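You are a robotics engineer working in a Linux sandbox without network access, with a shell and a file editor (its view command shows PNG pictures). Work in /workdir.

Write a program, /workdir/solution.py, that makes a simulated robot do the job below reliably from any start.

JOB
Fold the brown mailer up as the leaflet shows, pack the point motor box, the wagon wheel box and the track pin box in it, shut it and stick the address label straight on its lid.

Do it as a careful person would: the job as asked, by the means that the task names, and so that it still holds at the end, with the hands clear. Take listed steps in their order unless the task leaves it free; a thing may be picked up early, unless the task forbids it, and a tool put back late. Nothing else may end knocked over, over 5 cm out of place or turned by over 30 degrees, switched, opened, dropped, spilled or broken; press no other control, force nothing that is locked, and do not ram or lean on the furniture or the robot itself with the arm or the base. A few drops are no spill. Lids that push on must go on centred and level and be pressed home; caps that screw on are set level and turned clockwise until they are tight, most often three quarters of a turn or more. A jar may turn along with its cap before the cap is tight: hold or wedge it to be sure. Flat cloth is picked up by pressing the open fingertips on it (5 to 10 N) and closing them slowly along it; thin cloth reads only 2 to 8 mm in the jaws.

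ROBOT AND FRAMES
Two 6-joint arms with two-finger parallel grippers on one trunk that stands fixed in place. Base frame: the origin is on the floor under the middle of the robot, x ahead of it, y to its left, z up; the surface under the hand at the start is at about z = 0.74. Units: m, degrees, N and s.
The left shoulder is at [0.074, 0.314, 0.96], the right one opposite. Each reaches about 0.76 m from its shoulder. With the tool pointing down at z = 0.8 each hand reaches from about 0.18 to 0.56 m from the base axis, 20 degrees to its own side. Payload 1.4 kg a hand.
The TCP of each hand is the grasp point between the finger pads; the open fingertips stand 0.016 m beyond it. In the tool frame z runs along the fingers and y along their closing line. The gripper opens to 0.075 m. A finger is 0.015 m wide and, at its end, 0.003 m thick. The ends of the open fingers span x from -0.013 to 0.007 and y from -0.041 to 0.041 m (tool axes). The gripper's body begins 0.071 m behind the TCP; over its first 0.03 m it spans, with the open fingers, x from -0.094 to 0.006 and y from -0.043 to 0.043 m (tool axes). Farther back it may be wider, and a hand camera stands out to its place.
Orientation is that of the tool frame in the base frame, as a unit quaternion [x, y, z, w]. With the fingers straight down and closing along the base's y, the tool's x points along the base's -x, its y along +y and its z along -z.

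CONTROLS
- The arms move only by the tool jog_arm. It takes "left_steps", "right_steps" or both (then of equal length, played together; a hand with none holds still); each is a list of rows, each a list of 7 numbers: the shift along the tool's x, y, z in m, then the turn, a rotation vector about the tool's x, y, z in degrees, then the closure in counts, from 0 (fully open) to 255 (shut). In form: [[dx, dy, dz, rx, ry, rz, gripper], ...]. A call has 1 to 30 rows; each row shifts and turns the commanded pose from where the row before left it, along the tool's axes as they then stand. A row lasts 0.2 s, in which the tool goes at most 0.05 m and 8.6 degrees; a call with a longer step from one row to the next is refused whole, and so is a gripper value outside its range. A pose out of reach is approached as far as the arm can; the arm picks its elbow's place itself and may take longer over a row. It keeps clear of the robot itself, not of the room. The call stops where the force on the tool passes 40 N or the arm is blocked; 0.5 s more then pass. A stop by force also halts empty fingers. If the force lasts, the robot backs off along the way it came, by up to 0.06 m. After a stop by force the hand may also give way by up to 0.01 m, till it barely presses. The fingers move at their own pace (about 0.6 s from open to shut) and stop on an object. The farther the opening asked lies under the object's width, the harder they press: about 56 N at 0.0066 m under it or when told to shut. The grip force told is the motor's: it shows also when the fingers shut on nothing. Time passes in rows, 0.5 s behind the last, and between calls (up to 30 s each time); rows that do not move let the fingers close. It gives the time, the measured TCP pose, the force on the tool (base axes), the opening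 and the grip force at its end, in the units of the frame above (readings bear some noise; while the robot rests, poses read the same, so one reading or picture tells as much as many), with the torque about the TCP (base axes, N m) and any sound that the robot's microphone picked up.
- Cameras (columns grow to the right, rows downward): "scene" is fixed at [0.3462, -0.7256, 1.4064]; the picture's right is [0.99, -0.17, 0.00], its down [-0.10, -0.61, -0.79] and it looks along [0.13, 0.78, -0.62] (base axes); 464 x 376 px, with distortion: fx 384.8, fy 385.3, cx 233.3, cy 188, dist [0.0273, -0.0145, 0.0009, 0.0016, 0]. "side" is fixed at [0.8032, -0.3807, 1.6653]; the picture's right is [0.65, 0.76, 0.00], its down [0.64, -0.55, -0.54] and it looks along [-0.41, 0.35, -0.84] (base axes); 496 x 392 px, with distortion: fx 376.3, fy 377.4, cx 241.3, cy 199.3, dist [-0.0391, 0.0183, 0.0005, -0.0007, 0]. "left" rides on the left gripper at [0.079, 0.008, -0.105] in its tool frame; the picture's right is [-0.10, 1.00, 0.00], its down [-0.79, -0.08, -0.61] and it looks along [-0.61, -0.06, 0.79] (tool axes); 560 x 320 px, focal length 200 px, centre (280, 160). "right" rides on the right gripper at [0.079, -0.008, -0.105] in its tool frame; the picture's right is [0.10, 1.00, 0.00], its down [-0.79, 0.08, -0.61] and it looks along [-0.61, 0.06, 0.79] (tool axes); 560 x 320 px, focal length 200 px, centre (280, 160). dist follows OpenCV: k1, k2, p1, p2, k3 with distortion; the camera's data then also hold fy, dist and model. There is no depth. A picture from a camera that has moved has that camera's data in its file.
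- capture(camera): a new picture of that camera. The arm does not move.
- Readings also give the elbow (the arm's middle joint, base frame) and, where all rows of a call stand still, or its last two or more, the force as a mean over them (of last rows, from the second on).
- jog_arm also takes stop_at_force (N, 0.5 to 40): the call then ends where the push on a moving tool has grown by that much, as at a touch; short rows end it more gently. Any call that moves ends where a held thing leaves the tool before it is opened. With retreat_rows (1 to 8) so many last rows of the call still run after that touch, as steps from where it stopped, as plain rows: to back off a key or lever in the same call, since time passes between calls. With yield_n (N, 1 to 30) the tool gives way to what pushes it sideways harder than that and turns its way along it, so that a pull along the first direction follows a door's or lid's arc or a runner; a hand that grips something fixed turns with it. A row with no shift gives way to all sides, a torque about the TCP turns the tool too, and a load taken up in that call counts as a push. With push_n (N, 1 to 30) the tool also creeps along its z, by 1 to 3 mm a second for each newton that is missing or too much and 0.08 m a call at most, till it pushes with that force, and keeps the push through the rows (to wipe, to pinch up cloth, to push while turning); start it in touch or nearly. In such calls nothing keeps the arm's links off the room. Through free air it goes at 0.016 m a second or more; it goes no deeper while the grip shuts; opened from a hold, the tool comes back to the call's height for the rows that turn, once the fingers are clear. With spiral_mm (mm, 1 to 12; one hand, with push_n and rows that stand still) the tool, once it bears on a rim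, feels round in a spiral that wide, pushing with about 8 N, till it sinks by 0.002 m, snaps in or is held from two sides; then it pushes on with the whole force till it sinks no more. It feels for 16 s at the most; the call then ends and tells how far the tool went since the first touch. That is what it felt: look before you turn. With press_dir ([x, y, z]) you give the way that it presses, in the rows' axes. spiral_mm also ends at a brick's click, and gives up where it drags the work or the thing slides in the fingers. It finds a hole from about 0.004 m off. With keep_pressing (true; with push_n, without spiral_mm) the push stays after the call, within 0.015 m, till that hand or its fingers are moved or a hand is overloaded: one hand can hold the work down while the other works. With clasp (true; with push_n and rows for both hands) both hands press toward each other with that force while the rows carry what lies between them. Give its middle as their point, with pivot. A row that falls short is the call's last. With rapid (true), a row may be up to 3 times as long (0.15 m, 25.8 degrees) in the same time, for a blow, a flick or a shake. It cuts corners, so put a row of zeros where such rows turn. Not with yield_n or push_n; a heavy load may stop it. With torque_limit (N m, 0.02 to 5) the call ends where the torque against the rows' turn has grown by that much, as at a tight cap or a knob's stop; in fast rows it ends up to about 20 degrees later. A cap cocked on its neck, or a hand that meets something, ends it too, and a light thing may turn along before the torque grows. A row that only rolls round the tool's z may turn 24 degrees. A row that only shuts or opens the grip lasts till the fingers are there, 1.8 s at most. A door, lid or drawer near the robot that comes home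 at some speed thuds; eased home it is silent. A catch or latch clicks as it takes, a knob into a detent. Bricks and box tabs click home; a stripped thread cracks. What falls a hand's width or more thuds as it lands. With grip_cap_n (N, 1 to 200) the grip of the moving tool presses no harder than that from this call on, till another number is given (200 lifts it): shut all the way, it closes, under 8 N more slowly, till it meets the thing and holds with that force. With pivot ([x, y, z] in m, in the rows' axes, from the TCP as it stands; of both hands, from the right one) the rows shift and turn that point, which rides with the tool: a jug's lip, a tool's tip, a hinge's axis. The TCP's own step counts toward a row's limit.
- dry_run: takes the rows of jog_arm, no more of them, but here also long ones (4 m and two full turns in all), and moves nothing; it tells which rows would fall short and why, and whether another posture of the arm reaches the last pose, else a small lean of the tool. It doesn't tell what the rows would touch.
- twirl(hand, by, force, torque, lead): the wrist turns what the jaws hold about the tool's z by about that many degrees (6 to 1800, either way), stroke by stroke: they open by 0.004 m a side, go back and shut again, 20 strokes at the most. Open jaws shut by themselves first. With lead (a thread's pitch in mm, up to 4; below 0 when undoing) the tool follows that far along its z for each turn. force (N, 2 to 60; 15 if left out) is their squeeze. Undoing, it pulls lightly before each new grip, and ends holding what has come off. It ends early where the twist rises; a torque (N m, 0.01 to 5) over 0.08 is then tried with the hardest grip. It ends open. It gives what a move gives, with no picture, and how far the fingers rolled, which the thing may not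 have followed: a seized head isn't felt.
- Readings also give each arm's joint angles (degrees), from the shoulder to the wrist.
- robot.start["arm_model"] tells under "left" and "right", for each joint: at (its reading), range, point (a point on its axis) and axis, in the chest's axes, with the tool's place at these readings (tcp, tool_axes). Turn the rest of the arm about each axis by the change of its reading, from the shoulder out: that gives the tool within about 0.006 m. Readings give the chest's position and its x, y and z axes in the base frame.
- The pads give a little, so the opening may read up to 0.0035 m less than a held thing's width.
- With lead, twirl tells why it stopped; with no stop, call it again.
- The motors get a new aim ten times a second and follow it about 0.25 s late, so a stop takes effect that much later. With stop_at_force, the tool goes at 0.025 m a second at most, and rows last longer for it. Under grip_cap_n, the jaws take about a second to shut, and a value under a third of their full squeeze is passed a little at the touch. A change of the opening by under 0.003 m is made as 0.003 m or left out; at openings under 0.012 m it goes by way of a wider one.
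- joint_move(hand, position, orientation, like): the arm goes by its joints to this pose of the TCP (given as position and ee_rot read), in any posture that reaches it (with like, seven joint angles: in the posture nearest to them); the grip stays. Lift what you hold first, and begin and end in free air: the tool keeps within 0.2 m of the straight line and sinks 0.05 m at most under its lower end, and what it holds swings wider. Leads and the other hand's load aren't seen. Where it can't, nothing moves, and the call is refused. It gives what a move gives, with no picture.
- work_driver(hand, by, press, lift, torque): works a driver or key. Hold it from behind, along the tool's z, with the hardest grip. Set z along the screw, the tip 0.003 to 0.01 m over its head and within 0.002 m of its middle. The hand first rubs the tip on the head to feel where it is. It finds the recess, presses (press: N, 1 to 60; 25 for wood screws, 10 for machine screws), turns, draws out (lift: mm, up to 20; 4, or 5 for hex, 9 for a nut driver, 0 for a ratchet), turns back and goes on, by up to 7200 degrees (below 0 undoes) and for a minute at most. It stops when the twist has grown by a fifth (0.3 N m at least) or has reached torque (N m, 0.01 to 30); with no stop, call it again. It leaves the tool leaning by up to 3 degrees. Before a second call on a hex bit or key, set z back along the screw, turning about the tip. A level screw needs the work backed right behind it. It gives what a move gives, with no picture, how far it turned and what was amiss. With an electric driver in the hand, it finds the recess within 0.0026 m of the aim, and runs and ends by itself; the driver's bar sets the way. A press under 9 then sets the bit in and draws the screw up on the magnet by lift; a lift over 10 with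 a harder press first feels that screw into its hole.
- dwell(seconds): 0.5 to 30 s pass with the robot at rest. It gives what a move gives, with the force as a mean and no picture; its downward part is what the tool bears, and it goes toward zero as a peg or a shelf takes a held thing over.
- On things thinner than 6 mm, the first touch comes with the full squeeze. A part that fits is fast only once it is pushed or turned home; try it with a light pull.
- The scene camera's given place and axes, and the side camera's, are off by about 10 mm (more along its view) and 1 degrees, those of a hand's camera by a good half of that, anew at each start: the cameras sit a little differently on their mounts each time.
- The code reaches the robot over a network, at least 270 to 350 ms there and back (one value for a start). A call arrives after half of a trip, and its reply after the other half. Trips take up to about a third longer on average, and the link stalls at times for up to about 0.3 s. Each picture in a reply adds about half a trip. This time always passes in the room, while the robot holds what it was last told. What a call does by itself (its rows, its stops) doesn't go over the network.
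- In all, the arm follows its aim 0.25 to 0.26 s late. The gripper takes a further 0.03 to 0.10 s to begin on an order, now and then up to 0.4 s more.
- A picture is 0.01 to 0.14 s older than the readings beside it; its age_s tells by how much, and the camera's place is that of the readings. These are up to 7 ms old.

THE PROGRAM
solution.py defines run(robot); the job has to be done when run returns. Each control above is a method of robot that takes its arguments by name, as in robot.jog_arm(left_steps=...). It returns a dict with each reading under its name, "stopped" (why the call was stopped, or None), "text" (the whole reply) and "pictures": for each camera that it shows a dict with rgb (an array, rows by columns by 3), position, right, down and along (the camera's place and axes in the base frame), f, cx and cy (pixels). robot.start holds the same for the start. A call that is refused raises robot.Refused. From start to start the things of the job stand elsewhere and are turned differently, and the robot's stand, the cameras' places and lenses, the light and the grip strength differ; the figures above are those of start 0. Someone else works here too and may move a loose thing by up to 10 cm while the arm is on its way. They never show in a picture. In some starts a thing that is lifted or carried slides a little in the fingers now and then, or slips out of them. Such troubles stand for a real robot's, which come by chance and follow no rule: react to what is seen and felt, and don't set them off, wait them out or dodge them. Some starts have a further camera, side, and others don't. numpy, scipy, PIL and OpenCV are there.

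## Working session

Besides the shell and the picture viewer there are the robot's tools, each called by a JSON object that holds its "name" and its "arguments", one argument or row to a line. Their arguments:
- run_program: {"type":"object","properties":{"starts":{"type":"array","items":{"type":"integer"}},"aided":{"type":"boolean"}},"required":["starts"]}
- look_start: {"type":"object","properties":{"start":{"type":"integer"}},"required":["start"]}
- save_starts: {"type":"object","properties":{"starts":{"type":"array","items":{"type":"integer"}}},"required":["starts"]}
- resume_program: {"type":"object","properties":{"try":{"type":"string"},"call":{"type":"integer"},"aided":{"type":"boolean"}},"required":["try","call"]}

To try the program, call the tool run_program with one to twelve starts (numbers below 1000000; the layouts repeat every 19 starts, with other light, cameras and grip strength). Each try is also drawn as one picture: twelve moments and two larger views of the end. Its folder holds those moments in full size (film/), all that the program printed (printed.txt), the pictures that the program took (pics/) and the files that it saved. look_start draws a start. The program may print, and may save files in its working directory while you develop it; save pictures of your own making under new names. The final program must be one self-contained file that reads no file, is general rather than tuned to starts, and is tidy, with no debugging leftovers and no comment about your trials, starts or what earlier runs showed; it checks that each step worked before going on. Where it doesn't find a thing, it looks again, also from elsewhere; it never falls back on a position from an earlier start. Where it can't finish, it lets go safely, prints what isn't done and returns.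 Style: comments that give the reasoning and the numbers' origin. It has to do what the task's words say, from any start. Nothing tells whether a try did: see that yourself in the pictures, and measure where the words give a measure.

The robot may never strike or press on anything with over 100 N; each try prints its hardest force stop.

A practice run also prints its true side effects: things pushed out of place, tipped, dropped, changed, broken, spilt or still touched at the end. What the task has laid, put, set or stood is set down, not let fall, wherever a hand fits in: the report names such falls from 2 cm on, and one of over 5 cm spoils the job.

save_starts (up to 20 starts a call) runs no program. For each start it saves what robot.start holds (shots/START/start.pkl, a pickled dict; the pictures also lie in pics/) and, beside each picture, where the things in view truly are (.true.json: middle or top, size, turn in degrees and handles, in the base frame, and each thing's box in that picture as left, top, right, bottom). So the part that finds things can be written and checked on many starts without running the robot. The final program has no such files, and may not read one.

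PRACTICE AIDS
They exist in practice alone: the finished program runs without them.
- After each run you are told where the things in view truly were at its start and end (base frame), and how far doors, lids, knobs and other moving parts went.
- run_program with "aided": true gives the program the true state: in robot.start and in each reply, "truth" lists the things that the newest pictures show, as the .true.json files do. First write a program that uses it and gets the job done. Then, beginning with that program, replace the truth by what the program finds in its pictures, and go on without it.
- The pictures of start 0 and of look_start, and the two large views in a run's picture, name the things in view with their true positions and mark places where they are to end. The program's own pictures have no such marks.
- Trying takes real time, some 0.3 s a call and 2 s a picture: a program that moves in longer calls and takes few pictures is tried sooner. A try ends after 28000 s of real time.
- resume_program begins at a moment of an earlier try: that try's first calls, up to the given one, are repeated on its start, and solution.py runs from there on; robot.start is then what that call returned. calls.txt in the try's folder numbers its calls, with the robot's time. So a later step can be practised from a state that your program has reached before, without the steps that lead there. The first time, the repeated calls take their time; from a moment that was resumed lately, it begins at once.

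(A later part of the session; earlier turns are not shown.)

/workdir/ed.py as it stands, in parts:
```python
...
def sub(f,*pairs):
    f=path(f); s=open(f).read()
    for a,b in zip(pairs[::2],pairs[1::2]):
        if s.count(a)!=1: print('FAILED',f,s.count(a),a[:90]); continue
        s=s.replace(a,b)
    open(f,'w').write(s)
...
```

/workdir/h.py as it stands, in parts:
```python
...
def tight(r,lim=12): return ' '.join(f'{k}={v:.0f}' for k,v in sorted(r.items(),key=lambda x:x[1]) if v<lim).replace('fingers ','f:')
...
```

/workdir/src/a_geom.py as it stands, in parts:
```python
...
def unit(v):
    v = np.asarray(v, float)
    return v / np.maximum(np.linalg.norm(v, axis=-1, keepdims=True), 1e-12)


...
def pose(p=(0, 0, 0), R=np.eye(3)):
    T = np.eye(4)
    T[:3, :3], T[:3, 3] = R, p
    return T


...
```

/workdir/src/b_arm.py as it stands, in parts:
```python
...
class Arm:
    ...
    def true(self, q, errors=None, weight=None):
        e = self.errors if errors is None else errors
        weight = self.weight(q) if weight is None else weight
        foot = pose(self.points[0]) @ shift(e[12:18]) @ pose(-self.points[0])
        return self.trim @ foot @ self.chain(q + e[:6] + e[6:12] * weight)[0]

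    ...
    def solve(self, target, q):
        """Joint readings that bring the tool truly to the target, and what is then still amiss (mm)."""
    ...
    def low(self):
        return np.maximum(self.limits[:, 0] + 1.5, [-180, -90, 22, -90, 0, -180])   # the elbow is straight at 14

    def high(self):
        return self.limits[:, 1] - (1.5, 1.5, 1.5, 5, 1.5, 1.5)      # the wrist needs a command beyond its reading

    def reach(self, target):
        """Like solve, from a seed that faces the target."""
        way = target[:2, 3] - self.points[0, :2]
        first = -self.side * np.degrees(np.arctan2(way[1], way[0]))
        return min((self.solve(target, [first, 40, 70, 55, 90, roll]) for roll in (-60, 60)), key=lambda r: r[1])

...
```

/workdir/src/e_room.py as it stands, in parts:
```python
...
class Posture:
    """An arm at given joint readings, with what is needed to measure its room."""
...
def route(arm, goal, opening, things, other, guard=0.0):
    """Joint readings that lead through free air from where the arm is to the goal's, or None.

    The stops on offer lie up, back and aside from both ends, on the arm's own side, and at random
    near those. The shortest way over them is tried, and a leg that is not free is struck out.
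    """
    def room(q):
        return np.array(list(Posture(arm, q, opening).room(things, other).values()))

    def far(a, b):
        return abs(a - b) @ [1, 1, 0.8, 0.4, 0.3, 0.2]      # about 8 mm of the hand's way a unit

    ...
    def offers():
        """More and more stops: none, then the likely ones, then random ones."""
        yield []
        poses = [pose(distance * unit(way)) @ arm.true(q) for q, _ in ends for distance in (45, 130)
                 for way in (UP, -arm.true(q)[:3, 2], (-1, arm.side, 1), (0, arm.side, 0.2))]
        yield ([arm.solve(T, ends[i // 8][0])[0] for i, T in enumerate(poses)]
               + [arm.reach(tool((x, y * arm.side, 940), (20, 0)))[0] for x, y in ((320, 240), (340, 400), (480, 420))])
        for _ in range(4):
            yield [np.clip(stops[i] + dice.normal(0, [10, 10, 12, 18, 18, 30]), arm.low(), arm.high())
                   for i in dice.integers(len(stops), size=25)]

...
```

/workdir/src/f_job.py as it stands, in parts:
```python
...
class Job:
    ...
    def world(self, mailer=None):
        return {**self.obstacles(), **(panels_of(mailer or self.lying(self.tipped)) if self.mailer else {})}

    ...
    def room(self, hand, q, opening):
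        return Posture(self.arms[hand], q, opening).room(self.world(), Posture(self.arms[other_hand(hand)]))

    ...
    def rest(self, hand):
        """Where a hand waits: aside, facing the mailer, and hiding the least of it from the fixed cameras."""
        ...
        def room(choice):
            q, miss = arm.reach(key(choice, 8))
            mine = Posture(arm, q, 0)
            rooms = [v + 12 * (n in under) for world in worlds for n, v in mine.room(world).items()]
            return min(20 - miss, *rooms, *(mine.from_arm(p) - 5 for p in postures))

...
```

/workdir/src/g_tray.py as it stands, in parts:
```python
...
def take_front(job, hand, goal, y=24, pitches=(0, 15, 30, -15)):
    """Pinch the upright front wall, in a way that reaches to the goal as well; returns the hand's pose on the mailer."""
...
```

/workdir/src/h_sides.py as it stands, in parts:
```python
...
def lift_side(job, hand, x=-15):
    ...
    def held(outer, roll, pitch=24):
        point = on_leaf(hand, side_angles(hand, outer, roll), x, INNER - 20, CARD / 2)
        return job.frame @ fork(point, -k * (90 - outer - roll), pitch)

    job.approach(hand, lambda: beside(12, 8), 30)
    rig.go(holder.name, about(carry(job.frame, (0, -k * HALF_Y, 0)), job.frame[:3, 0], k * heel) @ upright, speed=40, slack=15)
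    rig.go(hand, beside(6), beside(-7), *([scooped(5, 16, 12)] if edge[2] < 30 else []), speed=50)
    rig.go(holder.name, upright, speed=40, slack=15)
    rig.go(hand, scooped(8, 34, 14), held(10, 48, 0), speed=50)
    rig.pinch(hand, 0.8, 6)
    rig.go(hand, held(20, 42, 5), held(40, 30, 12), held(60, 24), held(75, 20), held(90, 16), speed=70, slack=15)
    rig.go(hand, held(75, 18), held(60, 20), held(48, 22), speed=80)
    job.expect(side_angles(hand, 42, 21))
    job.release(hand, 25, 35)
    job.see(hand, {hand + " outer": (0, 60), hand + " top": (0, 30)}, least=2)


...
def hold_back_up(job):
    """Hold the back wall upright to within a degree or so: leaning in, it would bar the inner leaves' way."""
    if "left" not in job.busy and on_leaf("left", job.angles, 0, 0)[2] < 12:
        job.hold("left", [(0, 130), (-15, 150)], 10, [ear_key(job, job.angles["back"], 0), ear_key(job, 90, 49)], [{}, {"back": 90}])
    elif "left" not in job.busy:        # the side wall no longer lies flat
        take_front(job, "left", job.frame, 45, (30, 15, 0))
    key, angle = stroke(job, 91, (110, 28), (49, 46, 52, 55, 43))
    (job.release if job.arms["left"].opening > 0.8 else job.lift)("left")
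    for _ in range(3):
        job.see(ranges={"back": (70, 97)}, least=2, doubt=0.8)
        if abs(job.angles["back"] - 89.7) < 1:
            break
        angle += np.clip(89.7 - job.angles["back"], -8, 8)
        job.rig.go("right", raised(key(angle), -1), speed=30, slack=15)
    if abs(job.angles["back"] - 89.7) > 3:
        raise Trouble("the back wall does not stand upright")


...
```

```bash
cd /workdir && cat mk build ov sl && cat h.py && ls
```

```text
#!/usr/bin/env python3
"""mk 'body' | mk RUN_START:tag 'body' [RUN_START:tag 'body' ...]   ('>stage' in a body runs all stages from there on)"""
import sys,re
ST=['survey','fold_ends','fold_sides','pack','close','stick_label']
a=sys.argv[1:]; a=['',a[0]] if len(a)==1 else a
s="import os; os.environ['OPENBLAS_NUM_THREADS']='1'\nimport sys; sys.path.insert(0,'/workdir')\nimport h as H\nfrom h import *\ncv2.setNumThreads(1)\n"; cases=[]
for i,(ck,body) in enumerate(zip(a[::2],a[1::2])):
    body=re.sub(r'>(\w+)(?:\.\.(\w+))?$',lambda m:'\n'.join(f'{x}(job)' for x in ST[ST.index(m[1]):ST.index(m[2] or ST[-1])+1]),body)
    s+=f"def body{i}(job):\n"+''.join('    '+l+'\n' for l in body.split('\n')); p=None
    if ck:
        d,t=ck.split(':'); p=f"/workdir/runs/{d.replace('_','_start')}/ck_{t}.pkl"
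        print(d,[l[:22] for l in open(p.rsplit('/',1)[0]+'/log.txt') if l.startswith('CHECK '+t+' ')])
    cases.append(f"({p!r},body{i})")
open('/workdir/solution.py','w').write(s+f"def run(robot): pick(robot,[{','.join(cases)}])\n")
#!/usr/bin/env python3
import glob,re
s=''.join(open(f).read() for f in sorted(glob.glob('/workdir/src/*.py')))
s=''.join(l for l in s.splitlines(True) if not re.search(r'\bB_(LOG|MARK)\(|\.dbg\b',l))
compile(s,'solution.py','exec'); open('/workdir/solution.py','w').write(s); print(len(s.splitlines()),'lines')
#!/bin/bash
# ov RUN : overview
for d in /workdir/runs/$(printf %03d $((10#$1)))_start${2:-*}; do echo "== $(basename $d): $(grep '^CHECK' $d/log.txt | awk '{printf "%s:%s ",$2,$3}') $(grep '^CHECK' $d/log.txt | tail -1 | awk '{print $4}')"; grep -E '!!|^lib\.|Error|LAG|LOST|crack|thud|passed its|blocked|  label ' $d/log.txt | sed 's/\. / /g; s/  */ /g' | cut -c1-130 | uniq | head -${3:-9}; done
#!/bin/bash
# sl RUN [n] [start] [grep -v pattern]
for d in /workdir/runs/$(printf %03d $((10#$1)))_start${3:-*}; do echo "== $(basename $d)"; grep -Ev '^ *[~^]|^  File "(/workdir/h|sol)|^    [a-z_.]+(\(| =|$)|^    (raise|return|yield|for|if|try)|^Traceback|^res' $d/log.txt | grep -Ev "${4:-ZZZZ}" | uniq -f1 | sed 's/\. / /g; s/\.\]/]/g; s/  */ /g; s/\[ /[/g' | cut -c1-150 | tail -${2:-30}; done
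"""dev harness for the real program"""
import glob, pickle, time, os, sys, traceback, types, copyreg, json
lib=types.ModuleType('lib'); sys.modules['lib']=lib
_src=os.path.join(os.getcwd(),'src') if os.path.isdir('src') else '/workdir/src'
for _f in sorted(glob.glob(_src+'/*.py')): exec(compile(open(_f).read(),_f,'exec'),lib.__dict__)
from lib import *
np.set_printoptions(precision=1,suppress=True,linewidth=200)
TN={'front wall':'front','back wall':'back','lid':'lid','tuck flap':'tuck','tuck':'tuck','lid tuck':'tuck'}
for _h in HANDS: TN.update({f'{_h} front ear':f'{_h} front ear',f'{_h} back ear':f'{_h} back ear',f'{_h} outer wall':f'{_h} outer',f'{_h} wall top':f'{_h} top',f'{_h} inner wall':f'{_h} inner',f'{_h} lid wing':f'{_h} wing'})
short=lambda n:''.join(w[0] for w in n.split()[:-1]).upper()+n.split()[-1]
def tight(r,lim=12): return ' '.join(f'{k}={v:.0f}' for k,v in sorted(r.items(),key=lambda x:x[1]) if v<lim).replace('fingers ','f:')
def _vstate(v):
    d={k:x for k,x in v.__dict__.items() if k not in('smooth','even','red','blue','light','dbg')}
    d['rgb']=cv2.imencode('.png',v.rgb)[1]; d['hidden']=cv2.imencode('.png',v.hidden)[1]; return d
def _vset(v,d):
    v.__dict__.update(d); v.rgb=cv2.imdecode(v.rgb,1); v.hidden=cv2.imdecode(v.hidden,0); v.smooth=cv2.GaussianBlur(v.rgb.astype(np.float32),(0,0),0.7); v.balance(v.grey)
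View.__getstate__=_vstate; View.__setstate__=_vset
def _tset(t,d):
    b,*r=other_things(); t.__dict__.update({x.name:x for x in b+r}[d['name']].__dict__); t.__dict__.update(d)
Thing.__getstate__=lambda t:{k:x for k,x in t.__dict__.items() if k not in('likeness','template','rough','solid','region','yaws')}; Thing.__setstate__=_tset
Rig.__getstate__=lambda r:{k:x for k,x in r.__dict__.items() if k not in('robot',)}|{'reply':{k:x for k,x in r.reply.items() if k not in('pictures','truth')}}
class Rec:
    def __init__(s,robot,n=0):
        s.r=robot; s.start=robot.start; s.Refused=robot.Refused; s.f=open('log.txt','w'); s.n=n; s.T={}; s.vf=open('views.pkl','wb'); s.t0=time.time(); s.eat(robot.start)
    def eat(s,r):
        for t in r.get('truth',[]): s.T[t['name'].replace('brown mailer ','')]=dict(t,n=s.n)
    def __getattr__(s,n):
        if n.startswith('__'): raise AttributeError(n)
        def f(**k):
            r=getattr(s.r,n)(**k); s.n+=1
            if n=='capture': s.eat(r)
            if r.get('stopped'): s.p('   STOP',s.n,r['stopped'][:110])
            for key in r:
                if 'sound' in key or 'hear' in key or 'reach' in key: s.p('   NOTE',s.n,key[:30],str(r[key])[:80]); open('notes.txt','a').write(r['text']+'\n')
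            return r
        return f
    def p(s,*a): print(*[round(float(x),1) if isinstance(x,(float,np.floating)) else x for x in a],file=s.f,flush=True)
    def true_angles(s,since=-1): return {TN[n]:t['now'] for n,t in s.T.items() if 'now' in t and t['n']>since and n in TN}
    def true_frame(s,n='brown mailer',a=90):
        m=s.T.get(n); return m and level(m['centre'][0]*1000,m['centre'][1]*1000,m['yaw']+a,TABLE if n=='brown mailer' else m['centre'][2]*1000)
B=None
def log(*a): B.p(*a) if B else print(*a)
lib.log=log; lib.B_LOG=lambda *a: (B or 'grip' in a[0]) and a[1]<(10 if B else 6) and log(*a)
_look=Rig.look
def look(rig,c):
    v=_look(rig,c); v.grey=rig.greys[c]
    if B: v.n=B.n; pickle.dump(('view',B.n,v,B.T),B.vf); B.vf.flush()
    return v
Rig.look=look
_see=Job.see
def see(job,first=None,ranges=None,*a,**k):
    creases=ranges or {}
    if not B: return _see(job,first,creases,*a,**k)
    n=B.n; pickle.dump(('see',n,job.mailer,(first,creases,a,k)),B.vf); who=sys._getframe(1).f_code.co_name; F0=job.frame
    try: f=_see(job,first,creases,*a,**k)
    except Trouble: log(f'[{B.n}] {who} LOST',{short(c):round(x) for c,x in B.true_angles(n).items() if abs(x-job.angles[c])>5}); raise
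    A=B.true_angles(n); F=B.true_frame(); d=gap(F0,job.frame)[[0,1,5]]
    out=' '.join(f"{short(c)}={job.angles[c]:.0f}"+(f"/{A[c]:.0f}" if c in A else '') for c in CREASES if c in creases or c in A and abs(A[c]-job.angles[c])>5)
    if who in('approach','drive') and not creases and not out and abs(d).max()<(5 if who=='approach' else 12) and f.share>.65 and B.T['brown mailer']['tilt']<2: return f
    log(f'[{B.n}] {who} {B.n-n}v {f.share:.2f}/{f.met}','moved%s'%d if abs(d).max()>2.5 else '','e%s'%gap(F,job.frame)[[0,1,5]].round() if F is not None else '',('TILT%s'%B.T['brown mailer']['tilt'] if F is not None and B.T['brown mailer']['tilt']>1 else ''),out)
    return f
Job.see=see
def check(job,tag):
    pickle.dump((B.n,job,B.T),open(f'ck_{tag}.pkl','wb')); log('CHECK',tag,B.n,f'{time.time()-B.t0:.0f}s cpu{time.process_time():.0f}',job.frame[:2,3].round(),round(yaw_of(job.frame)))
lib.B_MARK=lambda job,tag:check(job,tag) if B else MARKS.append(f"{tag}({job.frame[0,3]:.0f},{job.frame[1,3]:.0f},{yaw_of(job.frame):.0f})")
MARKS=[]
def runner(robot,body,ck=None):
    global B,JOB
    B=Rec(robot)
    if ck: B.n,job,B.T=pickle.load(open(ck,'rb')); job.rig.robot=B; job.__dict__.update({'tipped':False,**job.__dict__}); job.rig.__dict__.setdefault('clicks',0); [a.__dict__.setdefault('bias',np.eye(4)) for a in job.arms.values()]; job.expect({})
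    else: job=Job(B)
    JOB=job
    try:
        for tag in body(job) or (): check(job,tag)
    except Exception: log(traceback.format_exc()[-700:])
    finally: job.__dict__.pop('see',0); pickle.dump((B.n,job,B.T),open('ck_last.pkl','wb'))
def records(d):
    f=open(d+'/views.pkl','rb')
    while True:
        try: yield pickle.load(f)
        except EOFError: return
def bright(v,k=1): return cv2.resize((255*(v.rgb/255.)**0.75).astype(np.uint8),None,fx=k,fy=k,interpolation=cv2.INTER_CUBIC)
def sheet(ims,cols=2,path='/workdir/v/a.png'):
    H,W=max(i.shape[0] for i in ims),max(i.shape[1] for i in ims); ims=[np.pad(i,((0,H-i.shape[0]),(0,W-i.shape[1]),(0,0))) for i in ims]
    while len(ims)%cols: ims.append(0*ims[0])
    cv2.imwrite(path,np.vstack([np.hstack(ims[i:i+cols]) for i in range(0,len(ims),cols)])[...,::-1])
def dbg(v,k=1):
    im=bright(v,k)
    if hasattr(v,'dbg'):
      for t,o,ok,uv,n in zip(*v.dbg): cv2.circle(im,tuple(int(c) for c in (uv+n*o*ok+.5)*k),1 if k>1 else 0,[(0,255,255),(0,255,0),(255,0,255)][t] if ok and abs(o)<1 else (255,0,0),-1)
    return im[::-1,::-1] if v.hand else im
def tframe(T,n='brown mailer',a=90):
    m=T[n]; return level(m['centre'][0]*1000,m['centre'][1]*1000,m['yaw']+a,TABLE if n=='brown mailer' else m['centre'][2]*1000)
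lib.print=lambda *a: log('  !!',*a)
SPY=set()
_play=Rig.play
def play(rig,paths,*a,**k):
    f=sys._getframe(1); g=f; who=[]
    while g and len(who)<2:
        if not g.f_code.co_filename.endswith('/h.py') and g.f_code.co_name not in('go','play'): who.append(g.f_code.co_qualname.split('.<')[0].split('.')[-1]+':%d'%g.f_lineno)
        g=g.f_back
    if B: B.who=(' '.join(who),list(paths),rig)
    r=_play(rig,paths,*a,**k)
    for h in paths:
        d=gap(rig.arms[h].command,rig.arms[h].read)
        if B and f.f_code.co_name=='travel' and np.linalg.norm(d[:3])>11: log('   LAG',B.n,h,d.round(),rig.arms[h].force.round(),rig.arms[h].q.round())
    while f.f_code.co_filename.endswith(('b_arm.py','h.py')):
        if f.f_code.co_name in('settle','bear'): return r
        f=f.f_back
    if B and f.f_code.co_qualname.split('.<')[0] in SPY:
        h=next(iter(paths)); arm=rig.arms[h]; n=B.n; rig.look(h); A=B.true_angles(n); ch={c:x for c,x in A.items() if abs(x-LAST.get(c,0))>1.5}; LAST.update(ch)
        log(f'     {n} L{f.f_lineno} {h[0]}',carry(inverse(JOB.frame)@arm.now(),TIP).round(),arm.force.round(),f'w{arm.opening:.0f} g{arm.squeeze:.0f}',' '.join(f'{short(c)}={x:.0f}' for c,x in ch.items()),slid())
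    return r
LAST={}; Rig.play=play
_note=Rig.note
def note(rig,reply):
    r=_note(rig,reply)
    if B and hasattr(B,'who'):
        a={h:dict(now=x.now(),read=x.read,q=x.q,force=x.force,w=x.opening,g=x.squeeze,before=x.command,bias=x.bias,trim=x.trim) for h,x in rig.arms.items()}
        with open('trace.pkl','ab') as f: pickle.dump((B.n,B.who[0],B.who[1],a,JOB.mailer and JOB.frame,reply.get('heard'),reply['stopped']),f)
    return r
Rig.note=note
def slid():
    F=B.true_frame(); d=gap(LAST.setdefault('F',F),F)[[0,1,5]]; t=B.T['brown mailer']['tilt']
    if abs(d).max()>1.5: LAST['F']=F; return f'slid{d.round()}'+(f' tilt{t}' if t>1 else '')
    return f'tilt{t}' if t>1 else ''
SPLIT={}
_go=Rig.go
def go(rig,h,*keys,**k):
    f=sys._getframe(1); n=SPLIT.get(f.f_code.co_name,99)
    for i in range(0,len(keys),n): r=_go(rig,h,*keys[i:i+n],**k)
    return r
Rig.go=go
_touch=Rig.touch
def touch(rig,h,*a,**k):
    e=_touch(rig,h,*a,**k)
    if abs(e)>5: log('   touch',h,e,rig.arms[h].force.round())
    return e
Rig.touch=touch
class DryRobot:
    class Refused(Exception): pass
def dry(s,body,d=None,lim=6):
    """kinematic dry run from a calibrated job"""
    job=pickle.load(open(d,'rb'))[1] if d else layout(s); rig=job.rig; rig.robot=DryRobot; rig.robot.start=pickle.load(open(f'/workdir/shots/{s%19}/start.pkl','rb')); worst={}
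    def fake(paths,*a,**k):
        f=sys._getframe(1)
        while f.f_code.co_filename.endswith(('b_arm.py','/h.py')): f=f.f_back
        for i in range(max(map(len,paths.values()))):
            for h,p in paths.items():
                a=rig.arms[h]; a.q,a.grip=p[min(i,len(p)-1)]; a.aim_q=a.q; a.opening=a.opening if a.load else a.grip; a.command=a.read=a.chain(a.q)[0]; a.force=np.zeros(3); a.squeeze=9
            if i%2==0:
              for h in paths:
                for n,v in job.room(h,rig.arms[h].q,rig.arms[h].grip).items():
                    if n!='fingers table' and n not in FINGERS_ON_CARD and v<lim and not(f.f_code.co_name in('take_box','put_box','peel_label') and n.startswith('fingers')) and not(f.f_code.co_name in('roll_side','seat_wall') and n.split()[-1] in('inner','top','outer')) and not(n in PANELS and h in job.busy and f.f_code.co_qualname.split('.')[0] in('raise_back','slide')): key=f.f_code.co_qualname.split('.<')[0]+':'+h[0]+':'+n; worst[key]=min(v,worst.get(key,99))
    def fsee(first=None,ranges=None,**k):
        creases=ranges or {}
        if sys._getframe(1).f_code.co_name=='drive': L=sys._getframe(1).f_locals; job.mailer=Mailer(between(job.frame,L['target'](),.3*L['share']/(1-.7*L['share'])),job.angles)
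        if sys._getframe(1).f_code.co_name=='nip': job.expect({c:8 for c in creases})
        if 'left front ear' in creases and 'right front ear' in creases and job.angles['front']>80: job.expect({'left front ear':-30,'right front ear':-30})
    rig.play=fake; rig.wait=rig.bear=lambda *a,**k:None; rig.touch=lambda h,T,*a,**k:rig.go(h,T); rig.pinch=lambda h,a,b,**k:rig.grasp(h,a+5 if a>20 else 0); job.see=fsee; job.spot=lambda *a,**k:None; lib.on_feeder=lambda j:sys._getframe(1).f_code.co_name=='act'; lib.label_on_lid=lambda j:j.frame; rig.look=lambda c:None; Thing.find=lambda *a,**k:False; out=MARKS; out.clear()
    try: body(job)
    except Exception as e: out.append(' '.join(traceback.format_exc().split())[-200:] if not isinstance(e,Defeat) else 'DEFEAT '+str(e))
    print(s,' '.join(out),'|',tight(worst,lim),flush=True); return job
def layout(s):
    import lay2; return lay2.make(s)

def pick(robot,cases):
    ck,body=min(cases,key=lambda c:abs((pickle.load(open(c[0],'rb'))[1].rig.reply['t'] if c[0] else 0)-robot.start['t'])); runner(robot,body,ck)
__pycache__
build
cal0.pkl
data.py
dev.py
dr.py
e1.py
ed.py
exp_front.py
fing.py
flat.py
h.py
kin.py
lay.py
lay2.py
mk
mkc.py
ops.py
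ov
pics
pv.py
runs
shots
show.sh
sl
solution.py
src
src_old
start0
t1.py
t10.py
t11.py
t12.py
t13.py
t14.py
t15.py
t16.py
t17.py
t18.py
t19.py
t2.py
t20.py
t21.py
t22.py
t23.py
t24.py
t25.py
t26.py
t27.py
t28.py
t29.py
t3.py
t30.py
t31.py
t32.py
t33.py
t34.py
t35.py
t36.py
t4.py
t5.py
t6.py
t7.py
t8.py
t9.py
tools.py
tr.py
units.py
v
```

```bash
cd /workdir && ./sl 093 120 | cut -c1-220; cat dr.py
```

```text
== 093_start26
[500] approach 2v 0.79/341 e[9 0 0] back=37/37
[511] hold_back_up 2v 0.80/342 e[9 1 0] back=89/91
[528] lift_side 2v 0.73/396 moved[-1.8 -3.4 3.2] e[8 1 1] TILT2 Louter=34 Ltop=9/9 Lwing=0/-7
[530] approach 1v 0.84/174 e[9 0 0] TILT2 
 535 L87 l [-12 60 46] [-1 2 2] w71 g0 front=87 RFear=89 RBear=93 Linner=28 Ltop=82 LBear=91 Louter=90 LFear=90 
 537 L89 l [-12 71 20] [0 1 2] w44 g0 Linner=46 Ltop=99 slid[-1 -2 0]
 STOP 539 stopped in row 6 (left hand): the held thing left the tool; the commanded pose is now the measured one
 540 L90 l [-13 89 16] [-0 -0 -0] w11 g0 back=90 Linner=100 Ltop=79 
 541 L90 l [-13 89 16] [-0 -0 -0] w11 g0 
 NOTE 543 heard click, click
 543 L91 l [-13 89 16] [-0 0 -0] w9 g38 
 545 L93 l [-13 89 15] [1 -1 0] w16 g0 
[549] check 2v 0.80/391 moved[-2.7 -2.2 0.3] e[10 1 -0] Louter=90/90 Ltop=90/80 Linner=90/99 Lwing=0/-6
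CHECK left 549 90s cpu4 [360 58] 0
[551] approach 1v 0.72/203 e[11 2 -0] Ltop=90/80 Linner=90/99 Lwing=0/-6
 !! rolling the right side wall in: the right hand finds no free way to [319 -372 966]
[568] check 4v 0.82/878 e[10 0 1] Ltop=90/80 Linner=90/99 Lwing=0/-6 Router=-0 Rtop=0/1
[570] approach 1v 0.72/237 e[11 1 0] Ltop=90/80 Linner=90/99 Lwing=0/-6
[582] approach 1v 0.78/245 e[10 1 -0] Ltop=90/81 Linner=90/99 Lwing=0/-6
 !! rolling the right side wall in: the right hand cannot reach [350 110 870], by 16 mm
[597] check 4v 0.80/674 moved[-0.8 2.6 -0.1] e[9 4 -0] Ltop=90/81 Linner=90/99 Lwing=0/-6 Router=-0 Rtop=6
[599] approach 1v 0.77/241 moved[-0.1 -3.1 0.1] e[9 1 -0] Ltop=90/81 Linner=90/99 Lwing=0/-6
 !! rolling the right side wall in: the right hand cannot reach [349 110 870], by 15 mm
[614] check 4v 0.79/669 moved[2.7 4.5 0.7] e[9 4 0] Ltop=90/81 Linner=90/99 Lwing=0/-6 Router=2 Rtop=8
[616] approach 1v 0.80/255 moved[-0.2 -3.1 0.2] e[9 1 1] Ltop=90/81 Linner=90/99 Lwing=0/-6
 !! rolling the right side wall in: the right hand cannot reach [353 111 870], by 16 mm
[635] check 4v 0.76/953 moved[0.7 30.2 -0.2] e[9 -1 0] Ltop=90/81 Linner=90/98 Lwing=0/-6 Router=4 Rtop=9
[637] approach 1v 0.82/228 moved[-0.2 3.4 -0.5] e[9 2 -0] Ltop=90/81 Linner=90/98 Lwing=0/-6
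[649] approach 1v 0.84/278 e[11 1 -0] Ltop=90/81 Linner=90/99 Lwing=0/-6
[664] lift_side 2v 0.69/351 moved[1.5 2.7 -1 ] e[4 3 -0] TILT3 Ltop=90/82 Linner=90/98 Lwing=0/-6 Router=39 Rtop=10/10
[666] approach 1v 0.67/141 e[6 3 1] TILT3 Ltop=90/82 Linner=90/98 Lwing=0/-6
 669 L87 r [-12 -59 50] [-0 -1 1] w71 g0 front=88 Router=90 Rtop=80 RBear=91 Linner=98 Ltop=82 Rinner=28 slid[13 126 1] tilt3
 671 L89 r [-12 -70 23] [-2 -2 3] w45 g1 Rtop=99 Rinner=44 slid[-1 2 0] tilt2
 STOP 673 stopped in row 6 (right hand): the held thing left the tool; the commanded pose is now the measured one
 674 L90 r [-12 -88 18] [-0 1 3] w12 g2 Rtop=70 RBear=90 Rinner=108 tilt2
 675 L90 r [-12 -88 18] [-0 1 3] w12 g2 tilt2
 677 L91 r [-12 -90 17] [-1 -1 2] w9 g25 Rtop=74 Rinner=106 tilt2
 679 L93 r [-12 -89 17] [-1 -1 1] w16 g0 Rinner=103 tilt2
 681 L149 r [12 -90 28] [0 1 -1] w16 g1 Rtop=77 tilt2
 684 L151 r [15 -89 30] [1 2 -0] w9 g9 tilt2
 686 L152 r [17 -90 27] [-3 -1 7] w9 g10 
 NOTE 690 heard click, click
 bear 0 12 [-3.1 -2.1 10 ] 778.2
 691 L161 r [16 -92 30] [-0 -1 -1] w24 g0 Rtop=80 Rinner=99 slid[-2 0 2]
 693 L162 r [17 -91 106] [1 1 0] w30 g0 
[696] check 2v 0.64/257 moved[-0.7 3.7 1.8] e[9 3 0] Ltop=90/82 Linner=90/98 Router=88/90 Rtop=90/80 Rinner=90/99
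CHECK tray 698 387s cpu23 [368 188] 2
import os; os.environ['OPENBLAS_NUM_THREADS']='1'
from h import *
import multiprocessing as mp
ENDS={'front':89,'back':37,**{f'{h} {e} ear':90 for h in HANDS for e in('front','back')}}
TRAY={**ENDS,'back':90,**side_angles('left',90,180),**side_angles('right',90,180)}
def f(s):
    def body(job):
        first=sys.argv[1].split(',')[0]
        if first!='fold_ends':
            job.expect(ENDS if first=='fold_sides' else TRAY); job.mailer=Mailer(side_station(job,'left',-10) if first=='fold_sides' else job.station((360,0,0),(12,45,7)),job.angles)
            if first in('close','stick_label'):
                for b in job.boxes: b.frame=None
            if first=='stick_label': job.expect({'lid':90,'tuck':90,'left wing':90,'right wing':90}); job.mailer=Mailer(closing_station(job),job.angles)
        for n in sys.argv[1].split(','): getattr(lib,n)(job)
    dry(s,body)
if __name__=='__main__': mp.Pool(2).map(f,[int(x) for x in sys.argv[2:]] or range(19),1)
```

```bash
cd /workdir && python3 tr.py 093_26 549 570 | cut -c1-170; cat tr.py; cat ed.py
```

```text
550 travel:129 approach:164 l[-14 90 97] F[-1 0 0] w24 g0 lead[1 0 -2 0 0 0]  
552 approach:170 grip_wall:102 l[-13 89 96] F[-1 1 2] w24 g0 lead[0 1 -1 0 0 0]  
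553 settle:380 approach:171 l[-13 91 95] F[1 -1 1] w24 g0 lead[0 0 0 0 0 0]  
554 grip_wall:103 fold_sides:224 l[-12 90 39] F[1 0 -1] w24 g0 lead[-1 0 0 0 0 0]  
555 settle:380 grip_wall:104 l[-13 90 40] F[1 -1 0] w24 g0 lead[-1 0 0 0 0 0]  
556 grasp:383 pinch:387 l[-14 90 39] F[1 0 1] w9 g58 lead[0 0 1 0 0 0]  
557 grasp:383 release:235 r[34 -89 49] F[0 0 0] w16 g0 lead[-2 5 -1 1 0 1]  
558 release:236 fold_sides:226 r[-2 -84 78] F[1 0 -1] w16 g0 lead[-2 3 -1 1 0 0]  
559 let_go:247 insist:268 l[-14 90 40] F[-1 -1 0] w23 g0 lead[0 -1 0 0 0 0]  
560 let_go:254 insist:268 l[-16 91 83] F[0 -1 -2] w23 g0 lead[1 0 1 0 0 0]  
561 let_go:247 insist:268 r[-2 -88 78] F[0 1 -1] w30 g0 lead[-1 4 0 1 0 1]  
562 let_go:254 insist:268 r[27 -92 114] F[0 0 -1] w30 g0 lead[-3 5 0 1 0 1]  
563 travel:129 park:158 l[-41 311 209] F[-1 0 1] w23 g0 lead[-2 0 1 0 0 -1]  
564 travel:129 park:158 r[-40 -431 213] F[-1 -1 -1] w30 g0 lead[2 2 -3 1 0 1]  
569 travel:129 approach:164 l[-14 89 94] F[0 1 1] w23 g0 lead[1 1 1 0 0 0]  
"""tr RUN_START a b [w]: trace of calls (tip in the mailer's frame, or base with w)"""
import sys
from h import *
d='runs/'+sys.argv[1].replace('_','_start'); a,b=int(sys.argv[2]),int(sys.argv[3]); f=open(d+'/trace.pkl','rb'); rs=[]
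try:
    while 1: rs.append(pickle.load(f))
except EOFError: pass
I=lambda v:'['+' '.join('%d'%round(x) for x in v)+']'
for r,nx in zip(rs,rs[1:]+rs[-1:]):
    n,who,hs,A,F,heard,st=r
    if a<=n<=b:
        F=np.eye(4) if F is None or len(sys.argv)>4 else F; s=f'{n} {who}'
        for h in HANDS:
            x=A[h]; y=nx[3][h]
            if h in hs: s+=f" {h[0]}{I(carry(inverse(F)@x['now'],TIP))} F{I(x['force'])} w{x['w']:.0f} g{x['g']:.0f} lead{I(gap(x['read']@pose(TIP),y['bias']@y['before']@pose(TIP)))}"
            elif np.linalg.norm(x['force'])>4: s+=f" ({h[0]} F{I(x['force'])})"
        print(s,heard or '',(st or '')[:50])
import glob,sys
sys.tracebacklimit=0
def path(f): return f if '/' in f else glob.glob('/workdir/src/'+f+'*')[0]
def sub(f,*pairs):
    f=path(f); s=open(f).read()
    for a,b in zip(pairs[::2],pairs[1::2]):
        if s.count(a)!=1: print('FAILED',f,s.count(a),a[:90]); continue
        s=s.replace(a,b)
    open(f,'w').write(s)
def cut(f,a,b,new):
    f=path(f); s=open(f).read()
    if s.count(a)!=1: return print('FAILED cut',f,s.count(a),a[:90])
    i=s.index(a); k=s.index(b,i+1) if b else len(s)
    open(f,'w').write(s[:i]+new+s[k:])
```

```bash
cd /workdir && cat > t40.py <<'E'
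from h import *
n,job,T=pickle.load(open('runs/093_start26/ck_left.pkl','rb'))
f=open('runs/093_start26/trace.pkl','rb'); rs=[]
try:
    while 1: rs.append(pickle.load(f))
except EOFError: pass
r=[x for x in rs if x[0]==558][0]
for h in HANDS:
    a=job.arms[h]; a.q=a.aim_q=r[3][h]['q']; a.grip=a.opening=r[3][h]['w']
a=job.arms['right']; print(a.q.round(), a.low(), a.high())
print(tight(job.room('right',a.q,16),25))
goal,miss=a.reach(job.rest('right')); print(goal.round(),miss,tight(job.room('right',goal,16),25))
t=time.time(); print(route(a,goal,16,job.world(),Posture(job.arms['left'])),time.time()-t)
for way in (UP,-a.true(a.q)[:3,2],(-1,-1,1),(0,-1,.2),(1,0,1)):
  for d in (15,30,45,130):
    q,m=a.solve(pose(d*unit(way))@a.true(a.q),a.q); print(np.round(way,1),d,round(m),tight(job.room('right',q,16),19))
E
python3 t40.py
```

```text
[ 56.  21. 126.   4. 130.  50.] [-146.5  -86.5   22.   -86.5    3.5 -116.5] [171.5 116.5 173.5  83.  176.5 116.5]
stand=0 f:right front ear=12 f:right back ear=18 f:front=25
[-19.  -1. 108.  73.  70. -82.] 0.002667917689219931 
None 1.099008560180664
[0. 0. 1.] 15 0 stand=-5
[0. 0. 1.] 30 0 stand=-5
[0. 0. 1.] 45 0 stand=-5
[0. 0. 1.] 130 0 
[-0.8  0.1  0.6] 15 0 stand=-13 f:right front ear=15
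[-0.8  0.1  0.6] 30 0 stand=-20 f:right front ear=17
[-0.8  0.1  0.6] 45 0 stand=-25
[-0.8  0.1  0.6] 130 0 stand=8
[-1 -1  1] 15 0 stand=-10 f:right front ear=15
[-1 -1  1] 30 0 stand=-17 f:right front ear=18
[-1 -1  1] 45 0 stand=-25
[-1 -1  1] 130 0 stand=-2
[ 0.  -1.   0.2] 15 0 stand=-3 f:right front ear=15
[ 0.  -1.   0.2] 30 0 stand=-5 f:right front ear=18
[ 0.  -1.   0.2] 45 0 stand=-6
[ 0.  -1.   0.2] 130 0 stand=-6
[1 0 1] 15 0 stand=2 f:right back ear=19
[1 0 1] 30 0 stand=13
[1 0 1] 45 0 
[1 0 1] 130 0 f:tuck=-7 f:lid=2 tuck=2 f:right wing=7
```

```bash
cd /workdir && cat > e1.py <<'E'
from ed import *
sub('e_room',"""for way in (UP, -arm.true(q)[:3, 2], (-1, arm.side, 1), (0, arm.side, 0.2))]""","""for way in (UP, -arm.true(q)[:3, 2], (-1, arm.side, 1), (0, arm.side, 0.2), (1, 0, 1))]""",
"ends[i // 8][0]","ends[i // 10][0]","The stops on offer lie up, back and aside from both ends","The stops on offer lie up, back, aside and ahead of both ends")
sub('h_sides',"held(75, 20), held(90, 16), speed=70, slack=15)","held(75, 20), held(90, 16), speed=70, slack=30)",
"""take_front(job, "left", job.frame, 45, (30, 15, 0))""","""take_front(job, "left", job.frame, 45, (40,))""")
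E
python3 e1.py && python3 t40.py | sed -n 4p | cut -c1-200; cat src/i_pack.py src/l_run.py
```

```text
[array([ 51.2,  19.3, 119.5,   9.2, 127.9,  45.1]), array([ 55.2,   7. , 110. ,  33.8, 130. ,  49.4]), array([-19.3,  -0.9, 108.1,  73.5,  69.6, -81.7])] 0.40750551223754883


# ---------------------------------------------------------------- packing

CORNER = np.array([8.0, 0.0, 16.0])     # the fingertip's lowest corner when the hand is pitched forward


def box_grips(job, box, base):
    """Ways to carry a box, the plainest first: (pick pose on the box's top, pose in the mailer, width between the jaws).

    The fingers end 2.5 mm above the box's underside, so that it can be set on a wider one.
    """
    length, width, height = box.size
    sides = [(a, length, width) for a in (0, 180)] + [(a, width, length) for a in (90, 270) if length < OPEN - 12]

    @cache
    def laid(pitch, along, across):
        grips = [(fork((off, 0, 2.5), 0, pitch, 0, CORNER), level(min(48.5 - along / 2, 18), 0, facing, base))
                 for facing in (0, -12) for off in (0, 10, 20, -10) if abs(off) < along / 2 - 9]
        return max(((job.rating("left", [(job.frame @ raised(place @ grip, up), job.mailer) for up in (0, 90 - base)], across + 12,
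                                tuple("fingers " + n for n in ("floor", *(b.name for b in job.boxes))), 6), grip, place)
                    for grip, place in grips), key=lambda r: r[0])

    # Jaws that close askew turn the light box straight; that serves where the arm is at full stretch.
    for skew, (yaw, along, across), pitch in product((0, 14, -14, 26, -26), sides, (34, 40, 28, 46, 20)):
        room, grip, place = laid(pitch, along, across)
        if not skew or across < 55:
            yield room, level(0, 0, yaw + skew, -height) @ grip, place, grip, across, min(across + 22 + abs(skew) // 3, OPEN)


def take_box(job, box, base):
    """Pick a box up; returns its place in the mailer and the hand's pose on its underside."""
    rig, arm = job.rig, job.arms["left"]
    for _ in range(3):
        before, rated = box.frame, []
        for room, key, *rest in box_grips(job, box, base):
            if not rated or room > max(r[0] for r in rated):
                keys = [(raised(box.frame @ key, up), job.mailer) for up in (0, 55)]
                rated.append((min(room, job.rating("left", keys, rest[-1], ("fingers board", "fingers " + box.name), 6)), key, *rest))
                if rated[-1][0] >= 6:
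                    break
        room, key, place, grip, across, opening = max(rated, key=lambda r: r[0])
        B_LOG("    grip", round(room), box.name, yaw_of(key) - 180, key[2, 2], across)
        job.approach("left", lambda: raised(box.frame @ key, 55), opening, thing=box)
        if np.linalg.norm(gap(before, box.frame)) < 25:
            break
    rig.go("left", raised(box.frame @ key, 20), slack=12)
    rig.settle("left")
    job.spot(box, "left")
    rig.go("left", raised(box.frame @ key, 7), speed=50, slack=12)
    rig.settle("left")
    under = raised(box.frame @ key, -2.5)       # the open fingertips feel what the box lies on
    rig.touch("left", under, CORNER, 5)
    rig.go("left", box.frame @ key, speed=25, slack=12)
    rig.pinch("left", across - 5, across + 3, grip_cap_n=15)     # the full squeeze would crush such thin card
    return place, grip, across


def put_box(job, box, place, grip, across):
    rig, arm, height = job.rig, job.arms["left"], box.size[2]
    turned = level(0, 0, 0 if across == box.size[1] else 90, height)
    arm.load, box.frame = (box.solid, inverse(grip) @ turned), None
    rig.go("left", raised(arm.true(arm.aim_q), 45), slack=20)
    job.approach("left", lambda: raised(job.frame @ place @ grip, 95 - place[2, 3]), 0)
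    if arm.opening < across - 5:
        raise Trouble("it has slipped out of the fingers")
    # It may have slid in the fingers; the hand's camera shows by how much.
    held = arm.now() @ arm.load[1]
    if box.find([rig.look("left")], held, rise=2):
        B_LOG("    slid", 0, gap(held, box.frame)[[0, 1, 2, 5]], box.quality)
        grip = grip @ inverse(arm.now()) @ pose(np.clip(held[:3, 3] - box.frame[:3, 3], -15, 15)) @ arm.now()
    box.frame = None
    for up, speed in ((86 - place[2, 3], 120), (12, 120), (-1, 30)):
        rig.go("left", raised(job.frame @ place @ grip, up), speed=speed)
        if up > 0:
            rig.settle("left")
    arm.load, box.frame = None, job.frame @ place @ turned
    rig.grasp("left", min(across + 12, OPEN), grip_cap_n=200)
    rig.go("left", raised(job.frame @ place @ grip, 90 - place[2, 3]))


def pack_box(job, box, base):
    arm = job.arms["left"]

    def act():
        job.spot(box, "left", fixed=True)
        place, grip, across = take_box(job, box, base)
        taken = arm.true(arm.aim_q)
        try:
            put_box(job, box, place, grip, across)
        except Trouble:
            if arm.load and arm.opening > across - 5:       # still in the fingers: it is set back, not dropped
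                job.travel("left", raised(taken, 45))
                job.rig.go("left", taken, speed=50, slack=20)
            raise

    def check():
        job.approach("left", lambda: job.frame @ tool((-20, 45, 150), (10, -10), -75), OPEN)
        job.spot(box, "left")
        return (abs(carry(inverse(job.frame), box.frame[:3, 3]) - (0, 0, 40)) < (40, 70, 45)).all()

    job.insist(f"packing the {box.name}", act, check)
    job.boxes.remove(box)


def pack(job):
    """The hand is too wide to lay the boxes side by side; stacked, the largest lowest, they stay 20 mm under the lid."""
    job.park("right")
    shift_mailer(job, lambda: closing_station(job), move_tray)
    base = CARD
    for box in job.boxes[:]:
        pack_box(job, box, base)
        base += box.size[2]
        B_MARK(job, box.name.split()[1])


# ---------------------------------------------------------------- the job

STEPS = (("finding the blank", survey), ("folding its ends up", fold_ends), ("rolling its sides in", fold_sides),
         ("packing the boxes", pack), ("shutting the lid", close), ("sticking the label on", stick_label))


def run(robot):
    job = Job(robot)
    for done, (_, step) in enumerate(STEPS):
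        try:
            step(job)
        except Exception as why:    # whatever it is, the hands must still let go
            print(f"Given up ({why}). Not done: {', '.join(name for name, _ in STEPS[done:])}.")
            try:
                job.let_go()
            except (Trouble, robot.Refused) as trouble:
                print(f"The hands could not be taken away: {trouble}")
            return
    print("The mailer is folded, packed, shut and labelled.")
```

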